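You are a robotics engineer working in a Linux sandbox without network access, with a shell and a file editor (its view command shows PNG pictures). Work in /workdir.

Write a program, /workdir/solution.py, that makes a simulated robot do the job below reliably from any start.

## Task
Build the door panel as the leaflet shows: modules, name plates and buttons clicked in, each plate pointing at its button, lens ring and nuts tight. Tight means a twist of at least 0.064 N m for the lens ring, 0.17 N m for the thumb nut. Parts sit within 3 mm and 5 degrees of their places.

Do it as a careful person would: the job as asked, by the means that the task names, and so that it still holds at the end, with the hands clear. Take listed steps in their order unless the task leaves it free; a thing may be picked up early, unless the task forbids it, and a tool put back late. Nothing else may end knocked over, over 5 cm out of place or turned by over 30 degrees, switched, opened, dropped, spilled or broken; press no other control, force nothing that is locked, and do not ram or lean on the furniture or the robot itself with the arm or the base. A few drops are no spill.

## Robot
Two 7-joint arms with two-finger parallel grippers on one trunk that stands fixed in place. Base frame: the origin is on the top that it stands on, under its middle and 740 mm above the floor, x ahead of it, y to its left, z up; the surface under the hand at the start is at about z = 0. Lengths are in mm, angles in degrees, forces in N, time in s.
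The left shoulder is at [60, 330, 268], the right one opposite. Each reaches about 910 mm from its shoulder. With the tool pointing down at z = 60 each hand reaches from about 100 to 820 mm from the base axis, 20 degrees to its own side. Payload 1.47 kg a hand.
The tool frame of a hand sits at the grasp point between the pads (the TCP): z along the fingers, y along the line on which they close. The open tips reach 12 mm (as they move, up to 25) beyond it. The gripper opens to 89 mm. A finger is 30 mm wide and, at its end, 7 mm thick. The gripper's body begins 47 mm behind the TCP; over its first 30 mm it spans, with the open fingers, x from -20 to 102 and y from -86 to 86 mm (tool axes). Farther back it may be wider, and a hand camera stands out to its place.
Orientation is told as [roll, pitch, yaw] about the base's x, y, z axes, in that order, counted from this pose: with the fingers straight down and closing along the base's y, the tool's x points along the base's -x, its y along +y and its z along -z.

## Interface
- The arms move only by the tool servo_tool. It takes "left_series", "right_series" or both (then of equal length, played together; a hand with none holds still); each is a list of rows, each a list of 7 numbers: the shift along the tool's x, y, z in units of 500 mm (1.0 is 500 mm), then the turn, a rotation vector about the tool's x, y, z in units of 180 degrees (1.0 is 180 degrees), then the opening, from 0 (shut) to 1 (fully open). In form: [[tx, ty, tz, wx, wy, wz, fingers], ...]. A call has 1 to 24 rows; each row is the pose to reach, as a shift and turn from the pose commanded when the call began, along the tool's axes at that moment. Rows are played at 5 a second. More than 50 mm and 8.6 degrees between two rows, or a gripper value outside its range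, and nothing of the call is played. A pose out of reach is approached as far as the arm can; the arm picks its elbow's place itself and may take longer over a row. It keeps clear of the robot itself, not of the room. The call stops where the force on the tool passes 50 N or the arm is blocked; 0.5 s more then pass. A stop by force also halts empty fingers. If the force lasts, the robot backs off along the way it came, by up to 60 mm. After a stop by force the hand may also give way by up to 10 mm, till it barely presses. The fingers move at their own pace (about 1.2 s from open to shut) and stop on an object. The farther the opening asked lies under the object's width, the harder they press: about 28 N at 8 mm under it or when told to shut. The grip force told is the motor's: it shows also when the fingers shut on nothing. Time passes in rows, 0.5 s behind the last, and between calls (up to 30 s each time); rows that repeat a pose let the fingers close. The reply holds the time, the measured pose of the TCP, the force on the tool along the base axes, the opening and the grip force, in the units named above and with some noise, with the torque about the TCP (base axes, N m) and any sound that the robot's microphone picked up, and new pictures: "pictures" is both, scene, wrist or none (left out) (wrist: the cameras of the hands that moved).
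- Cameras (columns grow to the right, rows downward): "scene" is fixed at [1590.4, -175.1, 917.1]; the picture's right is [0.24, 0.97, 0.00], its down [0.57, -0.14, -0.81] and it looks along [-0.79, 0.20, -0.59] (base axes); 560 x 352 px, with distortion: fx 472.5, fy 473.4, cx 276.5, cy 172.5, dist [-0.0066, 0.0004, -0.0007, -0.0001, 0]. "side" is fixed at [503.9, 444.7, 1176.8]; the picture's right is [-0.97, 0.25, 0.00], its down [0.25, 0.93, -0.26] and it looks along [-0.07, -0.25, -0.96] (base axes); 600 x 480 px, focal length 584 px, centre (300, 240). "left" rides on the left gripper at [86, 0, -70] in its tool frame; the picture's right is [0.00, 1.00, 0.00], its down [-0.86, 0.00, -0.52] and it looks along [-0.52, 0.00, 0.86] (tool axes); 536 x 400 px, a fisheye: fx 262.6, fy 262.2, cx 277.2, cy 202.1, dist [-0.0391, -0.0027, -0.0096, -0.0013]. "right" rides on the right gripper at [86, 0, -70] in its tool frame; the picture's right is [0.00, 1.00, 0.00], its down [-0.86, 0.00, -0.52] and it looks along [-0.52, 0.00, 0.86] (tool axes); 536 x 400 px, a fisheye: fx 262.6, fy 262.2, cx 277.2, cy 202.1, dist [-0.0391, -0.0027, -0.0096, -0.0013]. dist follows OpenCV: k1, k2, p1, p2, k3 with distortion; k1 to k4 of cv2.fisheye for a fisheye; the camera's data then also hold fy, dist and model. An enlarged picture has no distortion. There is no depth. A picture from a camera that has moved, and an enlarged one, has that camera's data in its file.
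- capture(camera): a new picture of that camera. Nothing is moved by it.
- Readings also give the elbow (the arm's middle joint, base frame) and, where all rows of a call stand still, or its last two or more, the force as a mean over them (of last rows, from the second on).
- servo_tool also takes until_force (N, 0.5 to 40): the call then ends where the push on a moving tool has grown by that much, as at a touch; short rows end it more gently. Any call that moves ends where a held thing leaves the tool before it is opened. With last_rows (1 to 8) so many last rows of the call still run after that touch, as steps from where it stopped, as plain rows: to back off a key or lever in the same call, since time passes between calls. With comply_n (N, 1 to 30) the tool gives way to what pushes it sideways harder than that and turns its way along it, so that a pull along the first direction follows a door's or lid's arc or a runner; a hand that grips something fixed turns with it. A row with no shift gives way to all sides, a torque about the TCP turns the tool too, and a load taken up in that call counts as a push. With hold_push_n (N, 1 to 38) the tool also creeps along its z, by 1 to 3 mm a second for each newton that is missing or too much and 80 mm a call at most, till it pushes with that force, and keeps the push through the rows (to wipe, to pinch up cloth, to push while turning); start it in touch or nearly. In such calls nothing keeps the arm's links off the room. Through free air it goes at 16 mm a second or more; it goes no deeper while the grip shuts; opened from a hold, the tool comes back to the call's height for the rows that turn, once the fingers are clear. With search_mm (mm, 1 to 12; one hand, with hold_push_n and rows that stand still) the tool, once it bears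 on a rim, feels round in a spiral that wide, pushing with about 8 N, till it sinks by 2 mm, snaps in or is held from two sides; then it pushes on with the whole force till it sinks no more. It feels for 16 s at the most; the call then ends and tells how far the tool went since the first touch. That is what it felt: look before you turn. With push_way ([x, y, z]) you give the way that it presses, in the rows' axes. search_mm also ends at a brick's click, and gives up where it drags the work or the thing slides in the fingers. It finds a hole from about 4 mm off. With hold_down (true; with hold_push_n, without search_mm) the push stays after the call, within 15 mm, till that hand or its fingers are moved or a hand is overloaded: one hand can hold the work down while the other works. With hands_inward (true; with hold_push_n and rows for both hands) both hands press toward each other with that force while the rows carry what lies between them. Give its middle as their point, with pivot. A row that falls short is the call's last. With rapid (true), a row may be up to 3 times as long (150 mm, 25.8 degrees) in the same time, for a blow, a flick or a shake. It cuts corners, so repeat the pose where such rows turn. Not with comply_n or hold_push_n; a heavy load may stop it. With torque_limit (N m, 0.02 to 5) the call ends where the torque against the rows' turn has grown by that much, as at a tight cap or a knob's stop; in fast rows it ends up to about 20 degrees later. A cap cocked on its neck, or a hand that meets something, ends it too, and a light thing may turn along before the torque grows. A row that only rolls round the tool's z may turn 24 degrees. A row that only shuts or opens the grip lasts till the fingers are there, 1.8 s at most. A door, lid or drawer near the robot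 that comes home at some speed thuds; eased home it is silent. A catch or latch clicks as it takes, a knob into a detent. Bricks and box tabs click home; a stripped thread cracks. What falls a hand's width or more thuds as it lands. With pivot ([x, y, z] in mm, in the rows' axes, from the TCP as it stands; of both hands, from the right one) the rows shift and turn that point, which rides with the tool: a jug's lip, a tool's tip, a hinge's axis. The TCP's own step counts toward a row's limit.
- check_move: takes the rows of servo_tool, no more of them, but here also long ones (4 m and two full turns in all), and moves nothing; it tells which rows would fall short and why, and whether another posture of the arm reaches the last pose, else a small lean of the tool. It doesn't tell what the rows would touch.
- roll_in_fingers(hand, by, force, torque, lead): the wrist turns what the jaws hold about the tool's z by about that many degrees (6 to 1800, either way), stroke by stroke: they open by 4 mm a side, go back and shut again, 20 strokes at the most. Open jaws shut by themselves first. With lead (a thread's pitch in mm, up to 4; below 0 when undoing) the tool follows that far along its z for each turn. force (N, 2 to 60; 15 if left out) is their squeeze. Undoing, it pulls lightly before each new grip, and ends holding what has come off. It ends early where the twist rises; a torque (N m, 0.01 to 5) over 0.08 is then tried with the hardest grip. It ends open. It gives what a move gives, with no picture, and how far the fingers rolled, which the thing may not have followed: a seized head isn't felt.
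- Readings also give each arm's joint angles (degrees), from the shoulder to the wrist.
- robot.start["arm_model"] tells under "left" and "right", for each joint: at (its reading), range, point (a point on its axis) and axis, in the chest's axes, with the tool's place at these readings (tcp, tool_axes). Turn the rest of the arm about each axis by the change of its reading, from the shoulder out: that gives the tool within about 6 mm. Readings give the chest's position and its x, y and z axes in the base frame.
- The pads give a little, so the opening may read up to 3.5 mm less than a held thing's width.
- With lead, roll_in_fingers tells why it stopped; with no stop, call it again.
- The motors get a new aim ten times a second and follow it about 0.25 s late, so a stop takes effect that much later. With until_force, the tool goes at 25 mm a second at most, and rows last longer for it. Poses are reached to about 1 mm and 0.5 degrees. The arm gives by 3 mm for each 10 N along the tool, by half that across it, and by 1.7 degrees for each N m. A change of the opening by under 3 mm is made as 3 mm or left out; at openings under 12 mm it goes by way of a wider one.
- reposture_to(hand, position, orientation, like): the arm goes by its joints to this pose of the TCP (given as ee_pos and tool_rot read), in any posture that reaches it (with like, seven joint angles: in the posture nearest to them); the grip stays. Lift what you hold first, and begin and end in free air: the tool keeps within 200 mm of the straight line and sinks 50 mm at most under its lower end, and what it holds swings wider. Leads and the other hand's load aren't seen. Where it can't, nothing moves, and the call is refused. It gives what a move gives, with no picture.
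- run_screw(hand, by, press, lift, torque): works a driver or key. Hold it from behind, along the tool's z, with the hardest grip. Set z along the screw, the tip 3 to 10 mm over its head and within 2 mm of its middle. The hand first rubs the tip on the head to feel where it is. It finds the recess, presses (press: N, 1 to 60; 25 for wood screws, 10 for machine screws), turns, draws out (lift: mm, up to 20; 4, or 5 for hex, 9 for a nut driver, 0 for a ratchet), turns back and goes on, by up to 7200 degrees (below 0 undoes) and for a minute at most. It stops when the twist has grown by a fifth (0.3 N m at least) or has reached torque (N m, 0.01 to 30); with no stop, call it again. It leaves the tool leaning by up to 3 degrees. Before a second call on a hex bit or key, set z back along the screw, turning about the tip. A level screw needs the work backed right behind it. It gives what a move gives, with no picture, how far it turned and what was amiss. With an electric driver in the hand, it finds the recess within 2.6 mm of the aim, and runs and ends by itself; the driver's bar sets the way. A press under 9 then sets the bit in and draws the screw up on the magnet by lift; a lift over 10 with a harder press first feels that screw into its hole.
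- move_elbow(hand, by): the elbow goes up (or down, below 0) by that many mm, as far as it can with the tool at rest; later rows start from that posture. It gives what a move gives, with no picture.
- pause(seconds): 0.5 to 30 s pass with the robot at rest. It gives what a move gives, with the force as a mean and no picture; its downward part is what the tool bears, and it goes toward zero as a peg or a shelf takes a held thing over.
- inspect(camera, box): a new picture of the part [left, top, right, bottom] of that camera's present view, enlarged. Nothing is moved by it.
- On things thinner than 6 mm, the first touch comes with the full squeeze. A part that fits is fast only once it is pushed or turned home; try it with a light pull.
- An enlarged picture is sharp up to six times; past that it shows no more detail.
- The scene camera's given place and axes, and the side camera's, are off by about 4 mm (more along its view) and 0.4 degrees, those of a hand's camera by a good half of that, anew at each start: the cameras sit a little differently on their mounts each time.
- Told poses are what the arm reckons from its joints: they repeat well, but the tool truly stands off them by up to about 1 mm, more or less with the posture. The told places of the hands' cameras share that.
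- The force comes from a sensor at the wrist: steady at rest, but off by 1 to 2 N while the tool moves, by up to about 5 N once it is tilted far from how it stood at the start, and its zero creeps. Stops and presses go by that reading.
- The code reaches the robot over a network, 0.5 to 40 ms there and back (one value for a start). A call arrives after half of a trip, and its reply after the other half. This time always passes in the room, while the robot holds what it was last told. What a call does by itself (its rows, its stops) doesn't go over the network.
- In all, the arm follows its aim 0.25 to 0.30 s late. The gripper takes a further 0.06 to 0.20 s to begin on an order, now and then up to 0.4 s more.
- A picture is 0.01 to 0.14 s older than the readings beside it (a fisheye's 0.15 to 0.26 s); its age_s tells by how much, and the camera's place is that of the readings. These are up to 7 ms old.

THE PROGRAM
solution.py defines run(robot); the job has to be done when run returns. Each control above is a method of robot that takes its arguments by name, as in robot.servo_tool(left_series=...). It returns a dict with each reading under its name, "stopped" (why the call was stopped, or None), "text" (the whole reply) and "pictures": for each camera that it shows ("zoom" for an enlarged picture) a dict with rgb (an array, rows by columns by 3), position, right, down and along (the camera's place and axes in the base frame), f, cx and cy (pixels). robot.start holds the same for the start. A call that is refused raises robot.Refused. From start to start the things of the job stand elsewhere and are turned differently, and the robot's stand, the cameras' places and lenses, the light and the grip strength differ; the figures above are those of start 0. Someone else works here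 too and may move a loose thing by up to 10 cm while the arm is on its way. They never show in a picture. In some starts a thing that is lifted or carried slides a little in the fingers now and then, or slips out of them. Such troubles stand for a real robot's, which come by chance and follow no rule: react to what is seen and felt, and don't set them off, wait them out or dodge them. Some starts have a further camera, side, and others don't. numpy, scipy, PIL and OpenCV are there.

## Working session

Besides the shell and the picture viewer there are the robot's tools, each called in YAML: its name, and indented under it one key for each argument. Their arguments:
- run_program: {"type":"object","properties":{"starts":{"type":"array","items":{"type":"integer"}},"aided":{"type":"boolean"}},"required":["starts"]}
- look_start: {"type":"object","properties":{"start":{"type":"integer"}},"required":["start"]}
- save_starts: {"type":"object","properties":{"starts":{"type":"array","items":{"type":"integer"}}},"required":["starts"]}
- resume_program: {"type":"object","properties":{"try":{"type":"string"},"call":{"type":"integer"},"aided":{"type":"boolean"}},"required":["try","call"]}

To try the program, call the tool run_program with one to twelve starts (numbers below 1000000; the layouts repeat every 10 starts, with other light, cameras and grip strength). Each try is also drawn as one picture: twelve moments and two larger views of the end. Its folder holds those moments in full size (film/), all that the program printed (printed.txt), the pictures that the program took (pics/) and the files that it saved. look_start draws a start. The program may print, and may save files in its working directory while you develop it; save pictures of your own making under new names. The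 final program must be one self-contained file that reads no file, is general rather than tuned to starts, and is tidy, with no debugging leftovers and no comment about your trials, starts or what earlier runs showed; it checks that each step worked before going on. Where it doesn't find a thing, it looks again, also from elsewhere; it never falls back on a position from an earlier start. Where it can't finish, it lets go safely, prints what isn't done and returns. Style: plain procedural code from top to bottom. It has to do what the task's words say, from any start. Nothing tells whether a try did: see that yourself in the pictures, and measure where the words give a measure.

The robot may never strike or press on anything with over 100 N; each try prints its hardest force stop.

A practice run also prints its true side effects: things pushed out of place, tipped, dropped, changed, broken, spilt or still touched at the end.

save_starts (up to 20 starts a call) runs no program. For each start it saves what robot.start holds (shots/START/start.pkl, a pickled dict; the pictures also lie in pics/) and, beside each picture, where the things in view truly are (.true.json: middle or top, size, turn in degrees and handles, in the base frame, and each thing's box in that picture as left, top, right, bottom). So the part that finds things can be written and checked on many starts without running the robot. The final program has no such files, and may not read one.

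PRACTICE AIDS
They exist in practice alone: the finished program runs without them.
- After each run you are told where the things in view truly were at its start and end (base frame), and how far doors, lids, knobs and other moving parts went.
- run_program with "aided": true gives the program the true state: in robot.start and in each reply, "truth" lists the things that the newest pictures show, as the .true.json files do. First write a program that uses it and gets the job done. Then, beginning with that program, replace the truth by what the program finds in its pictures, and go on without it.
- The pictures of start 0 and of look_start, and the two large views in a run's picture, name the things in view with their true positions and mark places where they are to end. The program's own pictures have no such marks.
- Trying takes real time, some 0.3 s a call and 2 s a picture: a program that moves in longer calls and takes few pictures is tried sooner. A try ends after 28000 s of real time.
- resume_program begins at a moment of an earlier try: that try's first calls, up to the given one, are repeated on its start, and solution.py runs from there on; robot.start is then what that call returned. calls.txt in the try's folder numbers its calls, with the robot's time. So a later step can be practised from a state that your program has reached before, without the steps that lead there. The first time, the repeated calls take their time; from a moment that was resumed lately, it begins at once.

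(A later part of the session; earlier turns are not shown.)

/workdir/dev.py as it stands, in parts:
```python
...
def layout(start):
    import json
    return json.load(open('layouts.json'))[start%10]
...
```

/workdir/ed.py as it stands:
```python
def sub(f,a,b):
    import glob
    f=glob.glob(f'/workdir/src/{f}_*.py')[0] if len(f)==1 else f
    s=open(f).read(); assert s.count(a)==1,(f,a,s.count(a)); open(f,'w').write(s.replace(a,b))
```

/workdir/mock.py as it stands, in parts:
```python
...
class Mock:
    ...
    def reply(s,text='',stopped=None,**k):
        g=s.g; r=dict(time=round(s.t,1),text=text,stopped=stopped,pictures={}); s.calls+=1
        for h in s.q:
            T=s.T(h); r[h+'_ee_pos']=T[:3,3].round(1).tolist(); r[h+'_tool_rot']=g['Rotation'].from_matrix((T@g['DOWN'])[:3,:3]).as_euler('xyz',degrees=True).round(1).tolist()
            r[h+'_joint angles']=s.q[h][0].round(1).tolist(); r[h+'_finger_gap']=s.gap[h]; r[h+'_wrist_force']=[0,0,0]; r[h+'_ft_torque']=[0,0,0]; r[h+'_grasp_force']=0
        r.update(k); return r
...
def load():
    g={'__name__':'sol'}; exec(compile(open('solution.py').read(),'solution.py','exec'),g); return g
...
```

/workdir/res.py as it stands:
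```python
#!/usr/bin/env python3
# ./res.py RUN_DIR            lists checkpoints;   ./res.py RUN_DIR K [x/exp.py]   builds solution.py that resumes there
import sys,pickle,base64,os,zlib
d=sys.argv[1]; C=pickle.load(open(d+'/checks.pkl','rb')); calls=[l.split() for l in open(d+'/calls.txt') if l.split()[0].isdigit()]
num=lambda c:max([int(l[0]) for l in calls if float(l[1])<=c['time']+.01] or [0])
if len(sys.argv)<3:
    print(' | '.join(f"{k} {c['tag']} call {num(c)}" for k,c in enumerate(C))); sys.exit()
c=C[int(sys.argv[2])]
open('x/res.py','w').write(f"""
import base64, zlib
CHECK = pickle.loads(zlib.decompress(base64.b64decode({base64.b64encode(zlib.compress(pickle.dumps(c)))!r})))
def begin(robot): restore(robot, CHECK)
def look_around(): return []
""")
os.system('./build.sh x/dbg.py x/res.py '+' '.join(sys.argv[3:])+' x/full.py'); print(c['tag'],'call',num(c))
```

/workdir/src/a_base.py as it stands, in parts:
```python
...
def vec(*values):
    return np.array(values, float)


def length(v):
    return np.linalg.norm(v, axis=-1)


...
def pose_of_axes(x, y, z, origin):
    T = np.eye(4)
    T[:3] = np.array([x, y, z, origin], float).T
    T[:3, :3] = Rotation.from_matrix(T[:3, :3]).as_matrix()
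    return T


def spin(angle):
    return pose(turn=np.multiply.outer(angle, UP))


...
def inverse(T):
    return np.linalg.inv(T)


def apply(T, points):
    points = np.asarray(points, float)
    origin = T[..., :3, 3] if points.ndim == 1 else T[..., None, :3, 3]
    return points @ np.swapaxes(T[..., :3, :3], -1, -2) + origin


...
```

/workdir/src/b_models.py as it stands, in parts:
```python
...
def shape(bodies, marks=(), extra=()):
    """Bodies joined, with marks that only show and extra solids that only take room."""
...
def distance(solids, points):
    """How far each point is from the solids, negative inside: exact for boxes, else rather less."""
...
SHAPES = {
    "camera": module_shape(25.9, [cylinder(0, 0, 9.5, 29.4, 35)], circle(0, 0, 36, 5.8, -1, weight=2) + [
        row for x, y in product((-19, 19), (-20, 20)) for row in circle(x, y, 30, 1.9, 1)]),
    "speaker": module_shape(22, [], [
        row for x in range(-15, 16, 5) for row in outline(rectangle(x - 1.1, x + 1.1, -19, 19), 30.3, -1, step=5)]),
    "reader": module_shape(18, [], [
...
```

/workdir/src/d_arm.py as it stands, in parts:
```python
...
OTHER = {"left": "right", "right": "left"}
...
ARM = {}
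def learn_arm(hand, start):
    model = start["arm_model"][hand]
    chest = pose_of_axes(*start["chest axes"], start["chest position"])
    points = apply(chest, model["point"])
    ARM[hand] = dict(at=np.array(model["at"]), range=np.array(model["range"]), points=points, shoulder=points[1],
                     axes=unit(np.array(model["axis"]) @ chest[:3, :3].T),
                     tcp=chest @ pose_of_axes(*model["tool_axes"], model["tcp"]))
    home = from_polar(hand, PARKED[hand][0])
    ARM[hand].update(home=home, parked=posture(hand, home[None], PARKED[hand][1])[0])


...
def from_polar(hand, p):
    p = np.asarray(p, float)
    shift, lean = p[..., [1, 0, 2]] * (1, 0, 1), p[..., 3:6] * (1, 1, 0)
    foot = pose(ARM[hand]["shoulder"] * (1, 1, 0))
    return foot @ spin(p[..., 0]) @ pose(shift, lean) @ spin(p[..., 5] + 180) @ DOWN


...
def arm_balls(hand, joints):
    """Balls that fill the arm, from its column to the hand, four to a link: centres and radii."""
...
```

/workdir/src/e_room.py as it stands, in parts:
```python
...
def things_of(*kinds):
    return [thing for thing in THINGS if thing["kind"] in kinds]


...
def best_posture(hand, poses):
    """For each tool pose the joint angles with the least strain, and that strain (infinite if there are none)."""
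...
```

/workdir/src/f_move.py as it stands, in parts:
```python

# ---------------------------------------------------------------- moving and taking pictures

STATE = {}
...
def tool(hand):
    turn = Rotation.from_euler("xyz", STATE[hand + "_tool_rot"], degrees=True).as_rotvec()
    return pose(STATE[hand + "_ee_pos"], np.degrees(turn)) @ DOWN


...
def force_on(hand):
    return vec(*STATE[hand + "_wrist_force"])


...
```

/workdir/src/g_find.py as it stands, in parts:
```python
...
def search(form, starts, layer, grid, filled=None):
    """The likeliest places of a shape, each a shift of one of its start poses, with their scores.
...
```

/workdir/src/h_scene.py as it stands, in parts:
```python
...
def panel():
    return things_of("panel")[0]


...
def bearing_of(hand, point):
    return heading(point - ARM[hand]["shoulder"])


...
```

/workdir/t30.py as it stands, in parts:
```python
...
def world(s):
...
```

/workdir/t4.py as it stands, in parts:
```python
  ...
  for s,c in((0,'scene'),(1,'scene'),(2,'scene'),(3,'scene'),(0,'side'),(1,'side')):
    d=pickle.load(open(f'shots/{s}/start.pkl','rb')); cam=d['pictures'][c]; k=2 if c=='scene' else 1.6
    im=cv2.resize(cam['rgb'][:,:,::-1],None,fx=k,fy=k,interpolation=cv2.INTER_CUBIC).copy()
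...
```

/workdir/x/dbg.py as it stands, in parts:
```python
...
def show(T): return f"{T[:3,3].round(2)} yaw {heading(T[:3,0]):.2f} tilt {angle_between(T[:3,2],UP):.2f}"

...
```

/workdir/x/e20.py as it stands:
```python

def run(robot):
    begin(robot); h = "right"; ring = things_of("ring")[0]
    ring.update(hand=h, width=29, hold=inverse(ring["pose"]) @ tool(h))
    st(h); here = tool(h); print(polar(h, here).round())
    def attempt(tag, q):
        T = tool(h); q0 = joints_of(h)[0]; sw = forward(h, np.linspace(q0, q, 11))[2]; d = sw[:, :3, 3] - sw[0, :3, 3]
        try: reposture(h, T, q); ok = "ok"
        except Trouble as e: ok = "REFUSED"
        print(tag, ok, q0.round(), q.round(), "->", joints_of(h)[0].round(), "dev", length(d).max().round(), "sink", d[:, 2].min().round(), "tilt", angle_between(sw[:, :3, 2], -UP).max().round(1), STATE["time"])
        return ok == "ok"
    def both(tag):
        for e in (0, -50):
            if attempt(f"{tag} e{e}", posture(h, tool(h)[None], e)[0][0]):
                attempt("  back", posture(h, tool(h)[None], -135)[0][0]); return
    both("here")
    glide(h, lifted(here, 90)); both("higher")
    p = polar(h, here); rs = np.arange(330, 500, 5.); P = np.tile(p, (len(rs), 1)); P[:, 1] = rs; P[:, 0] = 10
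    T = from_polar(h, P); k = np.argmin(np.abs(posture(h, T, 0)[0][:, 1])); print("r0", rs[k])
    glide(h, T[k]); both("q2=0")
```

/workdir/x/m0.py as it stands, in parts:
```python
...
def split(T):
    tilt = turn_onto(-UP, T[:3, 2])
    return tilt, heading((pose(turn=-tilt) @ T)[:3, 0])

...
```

```bash
cd /workdir && cat > t48.py <<'EOF'
from t30 import *
L,g=world(9)
cases=[('bad',(76,565,41,0,0,59)),('bad',(75,609,38,0,0,80)),('bad',(76,708,38,0,0,99)),('bad',(75,605,38,0,0,80)),('ok',(75,604,38,0,0,-100)),('ok',(75,664,38,0,0,40)),('ok',(78,669,38,0,0,-83)),('ok',(79,700,36,16,-11,-124)),('ok',(82,318,35,15,-2,-98)),('ok',(81,392,33,0,0,-58))]
import re
for f in glob.glob('runs/0[23][09]_start[78]*/printed.txt'):
    ls=open(f).read().split('\n')
    for i,l in enumerate(ls):
        m=re.search(r' right c.* A\[(.*?)\]',l)
        if m:
            p=[float(x) for x in m[1].split()]
            if p[0]>68 and any(' grip ' in x for x in ls[i:i+3]): cases.append(('ok',p))
pb,pr=L.arm_balls('left',L.ARM['left']['parked'])
print(L.ARM['left']['parked'].round())
for tag,p in cases:
    T=L.from_polar('right',p); q,c=L.best_posture('right',T[None]); b,r=L.arm_balls('right',q)
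    D=L.length(pb[0][:,None]-b[0][None])-pr[:,None]-r[None]
    k=np.unravel_index(np.argmin(D),D.shape); hb=np.unravel_index(np.argmin(D[:,36:]),D[:,36:].shape)
    print(tag,p,q[0].round(),round(c[0],1),'min',D.min().round(),k[0],k[1],'hand',D[:,36:].min().round(),hb[0])
EOF
python3 t48.py | cut -c1-170; grep -n "" runs/030_start80/calls.txt | awk '$2>1088 && $2<1102' | cut -c1-250
```

```text
[[  69.  -25. -115.   73.  -23.   95.   14.]]
bad (76, 565, 41, 0, 0, 59) [ 76.  32.   0. 105.  -0.  42. -59.] 0.0 min 5.0 2 39 hand 5.0 2
bad (75, 609, 38, 0, 0, 80) [ 75.  40.   0.  93.  -0.  47. -80.] 0.0 min 1.0 2 39 hand 1.0 2
bad (76, 708, 38, 0, 0, 99) [0. 0. 0. 0. 0. 0. 0.] inf min 461.0 7 8 hand 848.0 15
bad (75, 605, 38, 0, 0, 80) [ 75.  39.   0.  94.  -0.  47. -80.] 0.0 min 2.0 2 39 hand 2.0 2
ok (75, 604, 38, 0, 0, -100) [ 75.  39.   0.  94.  -0.  47. 100.] 0.0 min 60.0 4 33 hand 73.0 0
ok (75, 664, 38, 0, 0, 40) [ 75.  51.   0.  73.  -0.  56. -40.] 0.0 min 27.0 4 31 hand 47.0 2
ok (78, 669, 38, 0, 0, -83) [ 62.  55.  25.  70. -24.  60.  95.] 1.5 min 18.0 4 31 hand 39.0 0
ok (79, 700, 36, 16, -11, -124) [ 75.  52.   0.  75.  24.  45. 104.] 0.0 min 26.0 4 31 hand 41.0 0
ok (82, 318, 35, 15, -2, -98) [ 77.  -3.   0. 159.  34.  28.  62.] 0.2 min 249.0 0 36 hand 249.0 0
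ok (81, 392, 33, 0, 0, -58) [ 81.   8.   0. 145.  -0.  27.  58.] 0.2 min 174.0 1 38 hand 174.0 1
ok [80.0, 515.0, 42.0, 0.0, -1.0, -81.0] [ 80.  24.   0. 119.  -0.  36.  81.] 0.0 min 77.0 1 36 hand 77.0 1
ok [69.0, 497.0, 43.0, 0.0, 0.0, -24.0] [ 69.  22.   0. 122.  -0.  36.  24.] 0.0 min 158.0 4 33 hand 163.0 1
ok [81.0, 392.0, 33.0, 0.0, 0.0, -58.0] [ 81.   8.   0. 145.  -0.  27.  58.] 0.2 min 174.0 1 38 hand 174.0 1
ok [80.0, 599.0, 44.0, 12.0, -9.0, -125.0] [ 77.  34.   0. 105.  22.  35. 105.] 0.0 min 32.0 1 36 hand 32.0 1
ok [71.0, 548.0, 42.0, 0.0, 0.0, -96.0] [ 71.  29.   0. 110.  -0.  41.  96.] 0.0 min 118.0 4 33 hand 127.0 1
ok [77.0, 664.0, 38.0, 0.0, 0.0, -82.0] [ 61.  54.  25.  72. -24.  59.  94.] 1.3 min 29.0 4 31 hand 49.0 0
ok [76.0, 709.0, 38.0, 0.0, 0.0, 59.0] [0. 0. 0. 0. 0. 0. 0.] inf min 461.0 7 8 hand 848.0 15
ok [81.0, 479.0, 43.0, 0.0, 0.0, 147.0] [  32.   29.   50.  125.  -35.   41. -122.] 1.2 min 100.0 1 36 hand 100.0 1
ok [74.0, 440.0, 43.0, 0.0, 0.0, 93.0] [ 74.  13.   0. 135.  -0.  32. -93.] 0.0 min 126.0 2 39 hand 126.0 2
ok [78.0, 551.0, 41.0, 0.0, 0.0, -83.0] [ 78.  30.   0. 109.  -0.  41.  83.] 0.0 min 61.0 4 33 hand 66.0 1
ok [70.0, 510.0, 42.0, 0.0, 0.0, -95.0] [ 70.  24.   0. 119.  -0.  37.  95.] 0.0 min 144.0 4 33 hand 150.0 1
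ok [75.0, 610.0, 38.0, 0.0, 0.0, -100.0] [ 75.  40.   0.  92.  -0.  48. 100.] 0.0 min 59.0 4 33 hand 72.0 0
ok [78.0, 661.0, 30.0, 0.0, 0.0, -83.0] [ 61.  54.  25.  74. -24.  57.  95.] 1.3 min 18.0 4 32 hand 37.0 0
ok [69.0, 496.0, 43.0, 0.0, 0.0, -24.0] [ 69.  21.   0. 123.  -0.  36.  24.] 0.0 min 158.0 4 33 hand 163.0 1
ok [75.0, 523.0, 43.0, 0.0, 0.0, -30.0] [ 75.  25.   0. 116.  -0.  38.  30.] 0.0 min 100.0 4 33 hand 104.0 1
ok [82.0, 606.0, 44.0, 14.0, -4.0, -106.0] [78. 37.  0. 97. 21. 44. 87.] 0.0 min 10.0 1 36 hand 10.0 1
ok [73.0, 612.0, 42.0, 0.0, 0.0, -58.0] [73. 40.  0. 92. -0. 48. 58.] 0.0 min 73.0 4 31 hand 93.0 1
ok [70.0, 675.0, 41.0, 0.0, 0.0, -25.0] [70. 53.  0. 68. -0. 58. 25.] 0.0 min 70.0 4 31 hand 131.0 1
ok [75.0, 664.0, 38.0, 0.0, 0.0, 40.0] [ 75.  51.   0.  73.  -0.  56. -40.] 0.0 min 27.0 4 31 hand 47.0 2
ok [85.0, 528.0, 40.0, 3.0, 8.0, -98.0] [ 84.  31.   0. 106.   4.  51.  95.] 0.9 min 19.0 4 32 hand 38.0 1
ok [82.0, 318.0, 35.0, 15.0, -2.0, -98.0] [ 77.  -3.   0. 159.  34.  28.  62.] 0.2 min 249.0 0 36 hand 249.0 0
ok [72.0, 516.0, 42.0, 0.0, 0.0, -97.0] [ 72.  25.   0. 118.  -0.  38.  97.] 0.0 min 126.0 4 33 hand 131.0 1
ok [75.0, 611.0, 38.0, 0.0, 0.0, -99.0] [75. 40.  0. 92. -0. 48. 99.] 0.0 min 59.0 4 33 hand 72.0 0
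ok [89.0, 451.0, 35.0, 0.0, 0.0, -143.0] [ 63.  18.  25. 132. -14.  32. 153.] 2.1 min 100.0 7 32 hand 108.0 0
ok [76.0, 526.0, 43.0, 0.0, 0.0, -104.0] [ 76.  26.   0. 115.  -0.  39. 104.] 0.0 min 91.0 4 33 hand 95.0 1
ok [72.0, 577.0, 41.0, 0.0, 0.0, 63.0] [ 72.  34.   0. 102.  -0.  44. -63.] 0.0 min 41.0 2 39 hand 41.0 2
ok [77.0, 637.0, 42.0, 0.0, 0.0, -102.0] [ 77.  45.   0.  83.  -0.  52. 102.] 0.0 min 31.0 4 31 hand 48.0 1
ok [70.0, 676.0, 41.0, 0.0, 0.0, -25.0] [70. 54.  0. 68. -0. 59. 25.] 0.0 min 69.0 4 31 hand 132.0 1
ok [77.0, 693.0, 38.0, 0.0, 0.0, 38.0] [0. 0. 0. 0. 0. 0. 0.] inf min 461.0 7 8 hand 848.0 15
ok [78.0, 596.0, 38.0, 0.0, 0.0, -83.0] [78. 38.  0. 97. -0. 46. 83.] 0.0 min 35.0 4 33 hand 45.0 0
ok [75.0, 732.0, 41.0, 13.0, -8.0, 60.0] [0. 0. 0. 0. 0. 0. 0.] inf min 461.0 7 8 hand 848.0 15
ok [91.0, 489.0, 38.0, 0.0, 0.0, 53.0] [ 91.  21.   0. 124.  -0.  35. -53.] 0.0 min 43.0 2 39 hand 43.0 2
ok [71.0, 451.0, 43.0, 0.0, 0.0, -26.0] [ 71.  15.   0. 133.  -0.  32.  26.] 0.0 min 167.0 2 39 hand 167.0 2
ok [78.0, 481.0, 43.0, 0.0, 0.0, -33.0] [ 78.  19.   0. 126.  -0.  35.  33.] 0.0 min 103.0 2 39 hand 103.0 2
ok [79.0, 531.0, 41.0, 0.0, 0.0, 96.0] [ 79.  27.   0. 114.  -0.  39. -96.] 0.0 min 35.0 2 39 hand 35.0 2
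ok [74.0, 508.0, 42.0, 0.0, 0.0, -98.0] [ 74.  23.   0. 120.  -0.  37.  98.] 0.0 min 116.0 4 33 hand 120.0 1
ok [79.0, 700.0, 36.0, 16.0, -11.0, -124.0] [ 75.  52.   0.  75.  24.  45. 104.] 0.0 min 26.0 4 31 hand 41.0 0
ok [85.0, 510.0, 39.0, -13.0, -16.0, -87.0] [ 86.  20.   0. 130. -45.  19. 129.] 1.5 min 63.0 0 36 hand 63.0 0
ok [69.0, 497.0, 43.0, 0.0, 0.0, -24.0] [ 69.  22.   0. 122.  -0.  36.  24.] 0.0 min 158.0 4 33 hand 163.0 1
ok [75.0, 523.0, 43.0, 0.0, 0.0, -29.0] [ 75.  25.   0. 116.  -0.  38.  29.] 0.0 min 100.0 4 33 hand 103.0 1
ok [80.0, 598.0, 44.0, 12.0, -9.0, -125.0] [ 77.  33.   0. 105.  22.  35. 105.] 0.0 min 33.0 1 36 hand 33.0 1
ok [72.0, 578.0, 42.0, 0.0, 0.0, -97.0] [ 72.  34.   0. 102.  -0.  44.  97.] 0.0 min 97.0 4 33 hand 109.0 1
ok [70.0, 676.0, 41.0, 0.0, 0.0, -25.0] [70. 54.  0. 68. -0. 59. 25.] 0.0 min 69.0 4 31 hand 132.0 1
ok [78.0, 669.0, 38.0, 0.0, 0.0, -83.0] [ 62.  55.  25.  70. -24.  60.  95.] 1.5 min 18.0 4 31 hand 39.0 0
ok [73.0, 458.0, 43.0, 0.0, 0.0, -27.0] [ 73.  16.   0. 131.  -0.  33.  27.] 0.0 min 149.0 2 39 hand 149.0 2
ok [79.0, 543.0, 41.0, 0.0, 0.0, -104.0] [ 79.  29.   0. 111.  -0.  40. 104.] 0.0 min 60.0 4 33 hand 63.0 1
ok [69.0, 521.0, 42.0, 0.0, 0.0, -94.0] [ 69.  25.   0. 117.  -0.  38.  94.] 0.0 min 146.0 4 33 hand 154.0 1
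639:639 1090.2 s servo_tool
640:640 1092.2 s servo_tool
641:641 1092.2 s inspect
642:642 1093.3 s reposture_to
643:643 1094.2 s servo_tool
644:644 1095.2 s servo_tool
645:645 1095.9 s servo_tool
646:646 1096.6 s servo_tool
647:647 1097.3 s servo_tool
648:648 1099.3 s servo_tool
649:649 1099.8 s check_move
650:650 1101.9 s servo_tool
651:651 1101.9 s inspect
```

```bash
cd /workdir && grep -n -B3 -A2 LEANT runs/030_start79/printed.txt | cut -c1-200; cat > t49.py <<'EOF'
from t30 import *
L,g=world(9); th,M=pickle.load(open('runs/030_start79/things.pkl','rb')); lf=[T for n,k,T in th if k=='leaflet'][0]; print(show(L,lf))
form=L.SHAPES['leaflet']
S=pickle.load(open('runs/030_start79/shots.pkl','rb'))
qs=[[-8.1,38.1,-2.0,81.1,1.3,60.9,39.5]]+[s['joints'] for s in S if s['hand']=='right' and 330<s['time']<445]
for q in qs:
    b,r=L.arm_balls('right',np.array([q])); d=L.distance(form['solids'],L.apply(L.inverse(lf),b[0]))-r; k=np.argmin(d[4:36])+4
    print(np.round(q),k,d[k].round(1),L.apply(L.inverse(lf),b[0,k]).round(), d[4:24].round().astype(int) if q is qs[0] else '')
EOF
python3 t49.py
```

```text
37-   393 press 0.00 d[-0.1  1.  -3.3] r[-0.2  0.3 -0.1]  F[-4.3, -2.4, 18.1]
38-   394 press 1.00 d[0.2 1.3 0.2] r[ 0.   0.3 -0.1] heard: snap F[-1.9, -2.0, 15.3]
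39-speaker t=396 real=477 right c2.0 w54 tip[ 0.   0.  18.7] A[-10 634  41   0   0 -40] B[ 29 458  64   0   0 -74]
40:!! LEANT servo_tool the right upper arm leant on something, up to 6 N [67.0, -27.3, -110.9, 72.6, -25.4, 96.1, 15.6] [-8.1, 38.1, -2.0, 81.1, 1.3, 60.9, 39.5]
41-   401 confirm 0.62 d[-0.2  0.3 -0. ] r[ 0.  -0.1  0.1] 
42-   410 grip 0.00 d[-0.2  0.1  0.2] r[-0.1  0.1  0.1] 
[ 302.9  -219.92    3.7 ] yaw 127.85 tilt 60.20
[-8. 38. -2. 81.  1. 61. 40.] 8 2.1 [ 71. 372.   1.] [ 69  47  26   4   2  19  38  56  97 117 138 159 146 142 140 140 174 179 189 202]
[ 34.  23. -32. 108.  15.  54.  89.] 8 35.0 [120. 401. -30.] 
[  9.  21.  -2. 107.   1.  53. -78.] 7 19.4 [119. 343. -67.] 
[ 12. -36.   4. 128.   3.  76.  -3.] 7 23.0 [121. 344. -70.] 
[  6. -18.   4. 114.  -7.  72.   1.] 7 16.4 [117. 341. -64.] 
[  6.   7.   8.  87. -23.  80.   4.] 7 17.0 [118. 341. -64.] 
[  0.  24.   8. 100.  -4.  57.   2.] 7 11.5 [114. 339. -60.] 
[ 21.  18.   0. 117. -43.  46.  38.] 7 31.9 [124. 349. -77.] 
[ 1. 35.  7. 86. -5. 60. 10.] 8 7.1 [ 85. 377.  -2.] 
[ 36.  14. -12. 121.   4.  44. -24.] 8 46.6 [121. 411. -39.] 
[ 36.  14. -12. 121.   4.  44. -24.] 8 46.6 [121. 411. -39.] 
[ 37.   8. -14. 124.   3.  48. -24.] 7 50.3 [127. 358. -93.] 
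[-8. 38. -2. 81.  1. 61. 40.] 8 2.1 [ 71. 372.   1.] 
[ 33.   8.  -4. 130.   1.  42.  74.] 7 45.4 [127. 356. -89.] 
[ 33.   8.  -4. 130.   1.  42.  74.] 7 45.4 [127. 356. -89.] 
[ 29.   6.   1. 128.  -0.  47.  74.] 7 40.7 [126. 353. -85.] 
```

```bash
cd /workdir && python3 - <<'EOF'
from ed import sub
sub('e','leaflet=4,','leaflet=8,')
sub('e','''    for others, sizes in ((balls[:, :12], radii[:12]), (arm_balls(OTHER[hand], ARM[OTHER[hand]]["parked"])[0], radii + 12)):
        apart = length(others[:, :, None] - balls[:, None, 24:36]) - sizes[:, None] - radii[24:36]
''','''    parked = arm_balls(OTHER[hand], ARM[OTHER[hand]]["parked"])[0]
    for others, sizes, own in ((balls[:, :12], radii[:12], np.r_[24:36]), (parked, radii + 12, np.r_[24:36, 39])):
        apart = length(others[:, :, None] - balls[:, None, own]) - sizes[:, None] - radii[own]
''')
sub('k','''    free = force_on(hand)
    for _ in range(20):
        push = force_on(hand) - free
        if push[2] > (12 if STATE["clicks"] else 48) or (tool(hand) - home)[2, 3] < -5:
            break
        step = vec(push[0] / 7, push[1] / 7, -3 if push[2] < 38 else -1.5)  # the arm is springy
''','''    free, slant = force_on(hand), apply(spin(bearing_of(hand, home[:3, 3])), (-0.45, 0, -1))
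    for _ in range(24):
        push, left = force_on(hand) - free, (tool(hand) - home)[2, 3]
        jolt = push[2] * left > 100 + 20 * len(thing["tried"])  # the part would shoot home too hard
        if push[2] > (12 if STATE["clicks"] else 48) or left < -5 or jolt:
            break
        step = slant * (3 if push[2] < 38 else 1.5) + push * (0.25, 0.25, 0)  # the arm gives upward and outward
''')
sub('k','''by=60 if stops else 1800, torque=torque, lead=lead)''','''by=1800, force=60 if stops else 15, torque=torque, lead=lead)''')
sub('k','''        stops = stops + 1 if "rose to the torque" in reply["text"] else 0
''','''        slip = re.search(r"too hard.*?about ([\\d.]+) N m", reply["text"])
        stops += "rose to the torque" in reply["text"] or bool(slip and float(slip[1]) > 0.8 * torque)
''')
sub('a','from contextlib','import re\nfrom contextlib')
EOF
./res.py runs/030_start76; ./res.py runs/030_start79; cat > x/stop.py <<'EOF'

_sl = steps_left
def steps_left():
    s = _sl()
    return s if len(s) > STOP_AT else []
EOF
(cat x/stop.py; echo "STOP_AT = 11") > x/e20.py; ./res.py runs/030_start76 0 x/e20.py
```

```text
0 camera call 211 | 1 speaker call 245 | 2 reader call 281 | 3 ring call 311 | 4 white plate call 355 | 5 yellow plate call 395 | 6 green plate call 425 | 7 button call 455 | 8 button call 488 | 9 button call 516 | 10 rail call 546 | 11 rail call 567 | 12 block call 592 | 13 block call 613 | 14 nut call 634 | 15 nut call 661
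0 camera call 207 | 1 camera call 218 | 2 camera call 222 | 3 speaker call 268 | 4 reader call 306 | 5 reader call 310 | 6 reader call 339 | 7 ring call 388 | 8 white plate call 412 | 9 yellow plate call 445 | 10 green plate call 478 | 11 button call 511 | 12 button call 519 | 13 button call 550 | 14 button call 581 | 15 rail call 611 | 16 rail call 635 | 17 block call 655 | 18 block call 677 | 19 block call 684 | 20 block call 710 | 21 nut call 753 | 22 nut call 762 | 23 nut call 787 | 24 nut call 837
camera call 211
```

```bash
cd /workdir && python3 - <<'EOF'
from ed import sub
sub('k','100 + 20 * len','125 + 15 * len')
EOF
./res.py runs/030_start76 0 x/e20.py
```

```text
camera call 211
```

resume_program:
  try: "runs/030_start76"
  call: 211

```text
start 76: the program ran to its end; ended at 664 s after 222 calls; force stops 0; side effects: none; picture: runs/031_start76/film.png
truly, at the start (base frame, mm): side rail middle [333.0, 146.0, 23.0], turned 138.0 degrees; end block middle [350.0, 321.0, 10.0], turned -137.0 degrees; side rail middle [641.0, -44.0, 23.0], turned -76.0 degrees; end block middle [500.0, 155.0, 13.0], turned -146.0 degrees; camera module middle [458.0, -393.0, 18.0], turned -147.0 degrees; speaker module middle [791.0, -363.0, 15.0], turned -176.0 degrees; reader module middle [640.0, -227.0, 23.0], turned 91.0 degrees; lens ring middle [728.0, -247.0, 14.0], turned 135.0 degrees; white name plate middle [139.0, 145.0, 16.0], turned -43.0 degrees; call button middle [283.0, 106.0, 16.0], turned 135.0 degrees; yellow name plate middle [237.0, 60.0, 16.0], turned 135.0 degrees; call button middle [240.0, 149.0, 16.0], turned 135.0 degrees; green name plate middle [182.0, 93.0, 16.0], turned -103.0 degrees; call button middle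 [180.0, 208.0, 16.0], turned -148.0 degrees; thumb nut middle [223.0, 258.0, 16.0], turned 135.0 degrees; thumb nut middle [196.0, 317.0, 8.0], turned 117.0 degrees
truly, at the end (base frame, mm): side rail middle [332.0, 146.0, 23.0], turned 138.0 degrees; end block middle [350.0, 321.0, 10.0], turned -137.0 degrees; side rail middle [641.0, -44.0, 23.0], turned -76.0 degrees; end block middle [501.0, 155.0, 13.0], turned -146.0 degrees; camera module middle [495.0, -142.0, 38.0], turned 135.0 degrees; speaker module middle [458.0, -105.0, 35.0], turned 135.0 degrees; reader module middle [427.0, -74.0, 35.0], turned -45.0 degrees; lens ring middle [495.0, -142.0, 56.0], turned 115.0 degrees; white name plate middle [404.0, -36.0, 46.0], turned 135.0 degrees; call button middle [283.0, 106.0, 16.0], turned 135.0 degrees; yellow name plate middle [237.0, 60.0, 16.0], turned 135.0 degrees; call button middle [240.0, 149.0, 16.0], turned 135.0 degrees; green name plate middle [182.0, 93.0, 16.0], turned -103.0 degrees; call button middle [180.0, 208.0, 16.0], turned -148.0 degrees; thumb nut middle [223.0, 258.0, 16.0], turned 135.0 degrees; thumb nut middle [196.0, 317.0, 8.0], turned 117.0 degrees
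                                                                                                                                                                                                                                                                                                                                                                                                                                                                                                                                                                                                                                                                                                                                                                                                                                                                                                                                                                                                                                                                                                                                                                                                                                                                                                                                                                                                                                                                                                                                                                                                                                                                                                                                                                                                                                                                                                                                                                                                                                                                                                                                                                                                                                                                                                                                                                                                                                                                                                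                                                                         
end 663.5 real 722 done 5
```

```bash
cd /workdir && grep -E " press | roll |t=|STOP|LEANT|^[a-z ]+:" runs/031_start76/printed.txt | sed -E 's/r\[[^]]*\]//; s/ +/ /g' | cut -c1-130 | head -70
```

```text
camera t=296 real=187 right c2.1 w54 tip[-2. 0. 22.3] A[ -8 409 44 -10 11 42] B[ 23 477 67 14 6 -68]
 323 press 0.00 d[-0.1 0.3 -6.4] F[1.0, 0.4, 2.4]
 324 press 0.00 d[-0.2 0.3 -6.2] F[-1.0, -0.2, 8.5]
 325 press 0.00 d[-0.2 0.6 -5.9] F[-0.4, -0.3, 12.7]
 326 press 0.00 d[-0.2 0.8 -4.6] F[-0.7, -0.5, 16.7]
 326 press 0.00 d[-0.3 1.3 -4.1] F[0.6, -0.1, 19.2]
 327 press 1.00 d[-0.4 1.5 -0.4] heard: snap F[3.6, 1.0, 16.2]
speaker t=329 real=231 right c4.0 w54 tip[ 1.8 0. 21.4] A[ -3 724 43 2 -15 7] B[ 30 456 67 -15 -4 -75]
 364 press 0.00 d[ 0.2 0.6 -8.8] F[-0.5, -0.6, 3.1]
 365 press 0.00 d[ 0.1 1.8 -7.4] F[0.8, -0.3, 5.7]
 366 press 0.00 d[-0.2 2.3 -6.8] F[-0.4, -0.8, 9.2]
 367 press 0.00 d[-0.2 2.6 -6.4] F[-0.5, -1.0, 12.5]
 368 press 0.00 d[-0.2 2.5 -5.7] F[-0.4, 0.4, 16.4]
 368 press 0.00 d[-0.3 2.7 -5.3] F[-0.1, 0.2, 19.7]
 369 press 0.00 d[-0.4 2.8 -4.6] F[-0.1, 0.0, 23.5]
 370 press 0.00 d[-0.7 2.7 -4.1] F[1.2, 0.1, 26.5]
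 371 press 1.00 d[-0.1 1.5 -0.4] heard: snap F[6.6, 2.8, 23.1]
reader t=373 real=287 right c2.0 w54 tip[ 0. 0. 18.7] A[ 10 589 49 0 0 81] B[ 35 448 65 0 0 -80]
 403 press 0.00 d[-0.6 1.2 -9.8] F[-0.1, 0.8, 1.5]
 404 press 0.00 d[-0.6 1.3 -9.5] F[-0.7, -0.2, 6.8]
 405 press 0.00 d[-0.5 1.5 -9.3] F[-0.1, 0.5, 11.5]
 406 press 0.00 d[-0.6 1.7 -7.7] F[-0.3, -0.5, 14.1]
 406 press 0.00 d[-0.7 2.8 -4.5] F[-0.1, 0.3, 13.5]
 407 press 0.00 d[-0.5 3. -1.2] F[2.8, 1.7, 11.5]
 408 press 1.00 d[-0.4 2.5 -0.1] heard: snap F[4.2, 2.2, 13.8]
ring t=410 real=338 right c4.2 w29 tip[-8.7 0. 7.6] A[ 7 675 40 -8 -13 -32] B[ 33 569 40 -13 -8 -58]
ring t=440 real=367 left c0.3 w29 tip[-0. 0. 3.7] A[-36 588 37 0 0 11] B[-47 642 81 0 0 2]
 529 roll 0.00 d[-0.6 -0.1 -2.2] fingers rolled: 671.0 | strokes: 6 | stopped: TIGHT F[-0.1, 0.6, 0.3]
 543 roll 0.00 d[-1.1 -0.4 -2.3] fingers rolled: 2.0 | strokes: 2 | stopped: TIGHT F[-0.3, 0.6, 0.2]
white plate t=545 real=556 right c1.7 w18 tip[ 0. -3.5 9.1] A[ 81 479 43 0 0 147] B[ 40 457 74 0 0 5]
white plate: the white plate slipped out of the fingers
white plate t=594 real=611 right c3.4 w18 tip[ 0. 2.2 10.3] A[ 77 478 43 -12 -9 129] B[ 41 458 74 -1 15 4]
 651 press 0.00 d[-1.3 -0.3 -2.6] F[-0.6, -0.2, 0.3]
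 652 press 0.00 d[-1.3 -0.5 -1.1] F[-0.3, -0.4, 2.8]
 653 press 0.00 d[-1.5 -0.3 -1. ] F[-0.3, 0.0, 6.9]
 654 press 0.00 d[-1.8 -0.5 -0.9] F[0.5, 0.0, 11.3]
 655 press 0.00 d[-1.6 -0.3 -0.8] F[-1.1, -0.6, 17.0]
 656 press 0.00 d[-1.7 -0.4 -0.7] F[-0.5, -0.7, 21.2]
 656 press 0.00 d[-1.8 -0.5 -0.6] F[-0.2, 0.0, 25.5]
 657 press 1.00 d[-1.8 -0.6 0.2] heard: snap F[0.4, 2.0, 28.2]
```

```bash
cd /workdir; ls shots/5 shots/5/pics shots/8/pics runs | tr '\n' ' '; python3 - <<'EOF'
import cv2,glob,numpy as np
rows=[]
for s in (5,8):
    fs=sorted(glob.glob(f'shots/{s}/pics/*.png')); ims=[cv2.imread(f) for f in fs if 'scene' in f or 'side' in f or 'right' in f]
    ims=[cv2.resize(i,(int(i.shape[1]*420/i.shape[0]),420)) for i in ims]; r=np.hstack(ims); rows.append(r)
w=max(r.shape[1] for r in rows); cv2.imwrite('v/a.png',np.vstack([np.pad(r,((0,0),(0,w-r.shape[1]),(0,0))) for r in rows]))
EOF
```

```text
runs: 002_start1 003_start1 004_start1 005_start5 006_start5 007_start1 008_start1 009_start21 009_start25 010_start1 011_start1 012_start1 013_start1 014_start1 015_start9 016_start9 017_start30 017_start31 017_start32 017_start33 017_start34 017_start35 017_start36 017_start37 017_start38 017_start39 018_start31 019_start31 020_start30 020_start32 020_start33 020_start34 020_start36 020_start37 020_start39 021_start46 023_start46 024_start42 024_start56 025_start56 026_start60 026_start61 026_start63 026_start64 027_start60 028_start0 029_start71 029_start72 029_start73 029_start74 030_start76 030_start77 030_start79 030_start80 031_start76  shots/5: pics start.pkl  shots/5/pics: 000_left.json 000_left.png 000_left.true.json 000_right.json 000_right.png 000_right.true.json 000_scene.json 000_scene.png 000_scene.true.json 000_side.json 000_side.png 000_side.true.json  shots/8/pics: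 000_left.json 000_left.png 000_left.true.json 000_right.json 000_right.png 000_right.true.json 000_scene.json 000_scene.png 000_scene.true.json 000_side.json 000_side.png 000_side.true.json 
```

View /workdir/v/a.png

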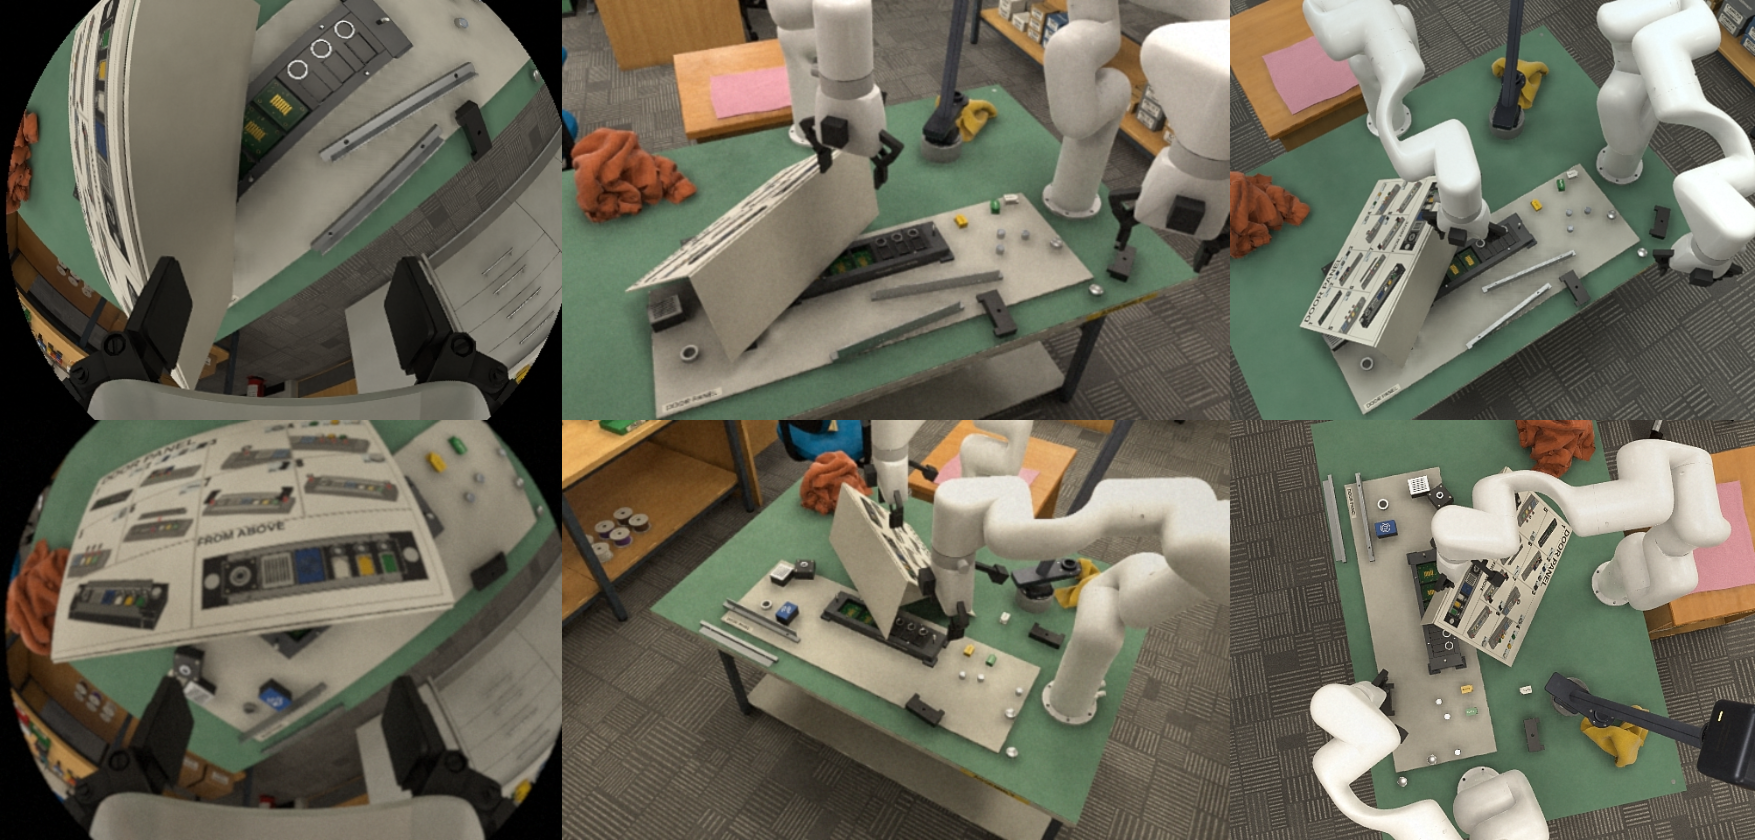

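```bash
cd /workdir && cat > t50.py <<'EOF'
from t30 import *
ims=[]
for s in (5,8):
    L,g=world(s); P=L.panel()['pose']; lf=L.things_of('leaflet')[0]; S=pickle.load(open(f'shots/{s}/start.pkl','rb'))
    print(s,show(L,P),'leaflet in panel',(L.inverse(P)@lf['pose']).round(2)[:3])
    print([(x['name'][:6],L.apply(L.inverse(P),x['centre'])[:2].round().astype(int).tolist()) for x in layout(s)])
    xs,ys=np.meshgrid(np.arange(-750,650,1.6),np.arange(800,-320,-1.6)); pts=L.apply(P,np.dstack([xs,ys,0*xs-8]))
    out=None
    for cam in ('scene','side'):
        p=S['pictures'][cam]; E=L.pose_of_axes(*(p[k] for k in('right','down','along','position'))); loc=L.apply(L.inverse(E),pts)
        uv=(loc[...,:2]/loc[...,2:]*p['f']+(p['cx'],p['cy'])).astype(np.float32); im=cv2.remap(p['rgb'][...,::-1].copy(),uv,None,cv2.INTER_LINEAR)
        out=im if out is None else np.where(im.any(2,keepdims=True),im,out)
    px=lambda q:np.c_[(q[:,0]+750)/1.6,(800-q[:,1])/1.6].astype(np.int32)
    for t in L.THINGS:
        if t['kind'] in('table',): continue
        for b in t['form']['solids']: cv2.polylines(out,[cv2.convexHull(px(L.apply(L.inverse(P)@t['pose'],b['corners'])))],True,(0,0,255),1)
    for k in range(-600,801,200):
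        cv2.putText(out,str(k),tuple(map(int,px(np.array([[k,-310]]))[0])),0,.45,(0,255,255)); cv2.putText(out,str(k),tuple(map(int,px(np.array([[-745,k]]))[0])),0,.45,(0,255,255))
    ims.append(out)
cv2.imwrite('v/a.png',np.hstack(ims))
EOF
python3 t50.py
```

```text
5 [426.03   2.59   8.02] yaw 135.35 tilt 0.01 leaflet in panel [[   0.81   -0.45   -0.37 -127.12]
 [   0.58    0.63    0.51    4.54]
 [  -0.     -0.63    0.77  221.62]]
[('side r', [106, -101]), ('end bl', [174, -198]), ('side r', [4, -167]), ('end bl', [470, -171]), ('camera', [-301, 156]), ('speake', [-371, 8]), ('reader', [-249, -84]), ('lens r', [-341, -84]), ('white ', [359, 64]), ('call b', [260, -63]), ('yellow', [225, 42]), ('call b', [284, -23]), ('green ', [314, 54]), ('call b', [330, -45]), ('thumb ', [374, -90]), ('thumb ', [377, -214])]
8 [426.51  -2.09   7.98] yaw 134.98 tilt 0.00 leaflet in panel [[  0.81   0.4    0.43 -98.79]
 [ -0.59   0.56   0.59 122.58]
 [ -0.01  -0.73   0.69 215.27]]
[('side r', [-292, -142]), ('end bl', [213, -172]), ('side r', [-304, -230]), ('end bl', [380, 188]), ('camera', [-300, 72]), ('speake', [-342, 20]), ('reader', [-241, -90]), ('lens r', [-316, -87]), ('white ', [262, 191]), ('call b', [246, -39]), ('yellow', [228, 40]), ('call b', [288, -24]), ('green ', [288, 41]), ('call b', [383, -16]), ('thumb ', [388, -84]), ('thumb ', [428, -171])]
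```

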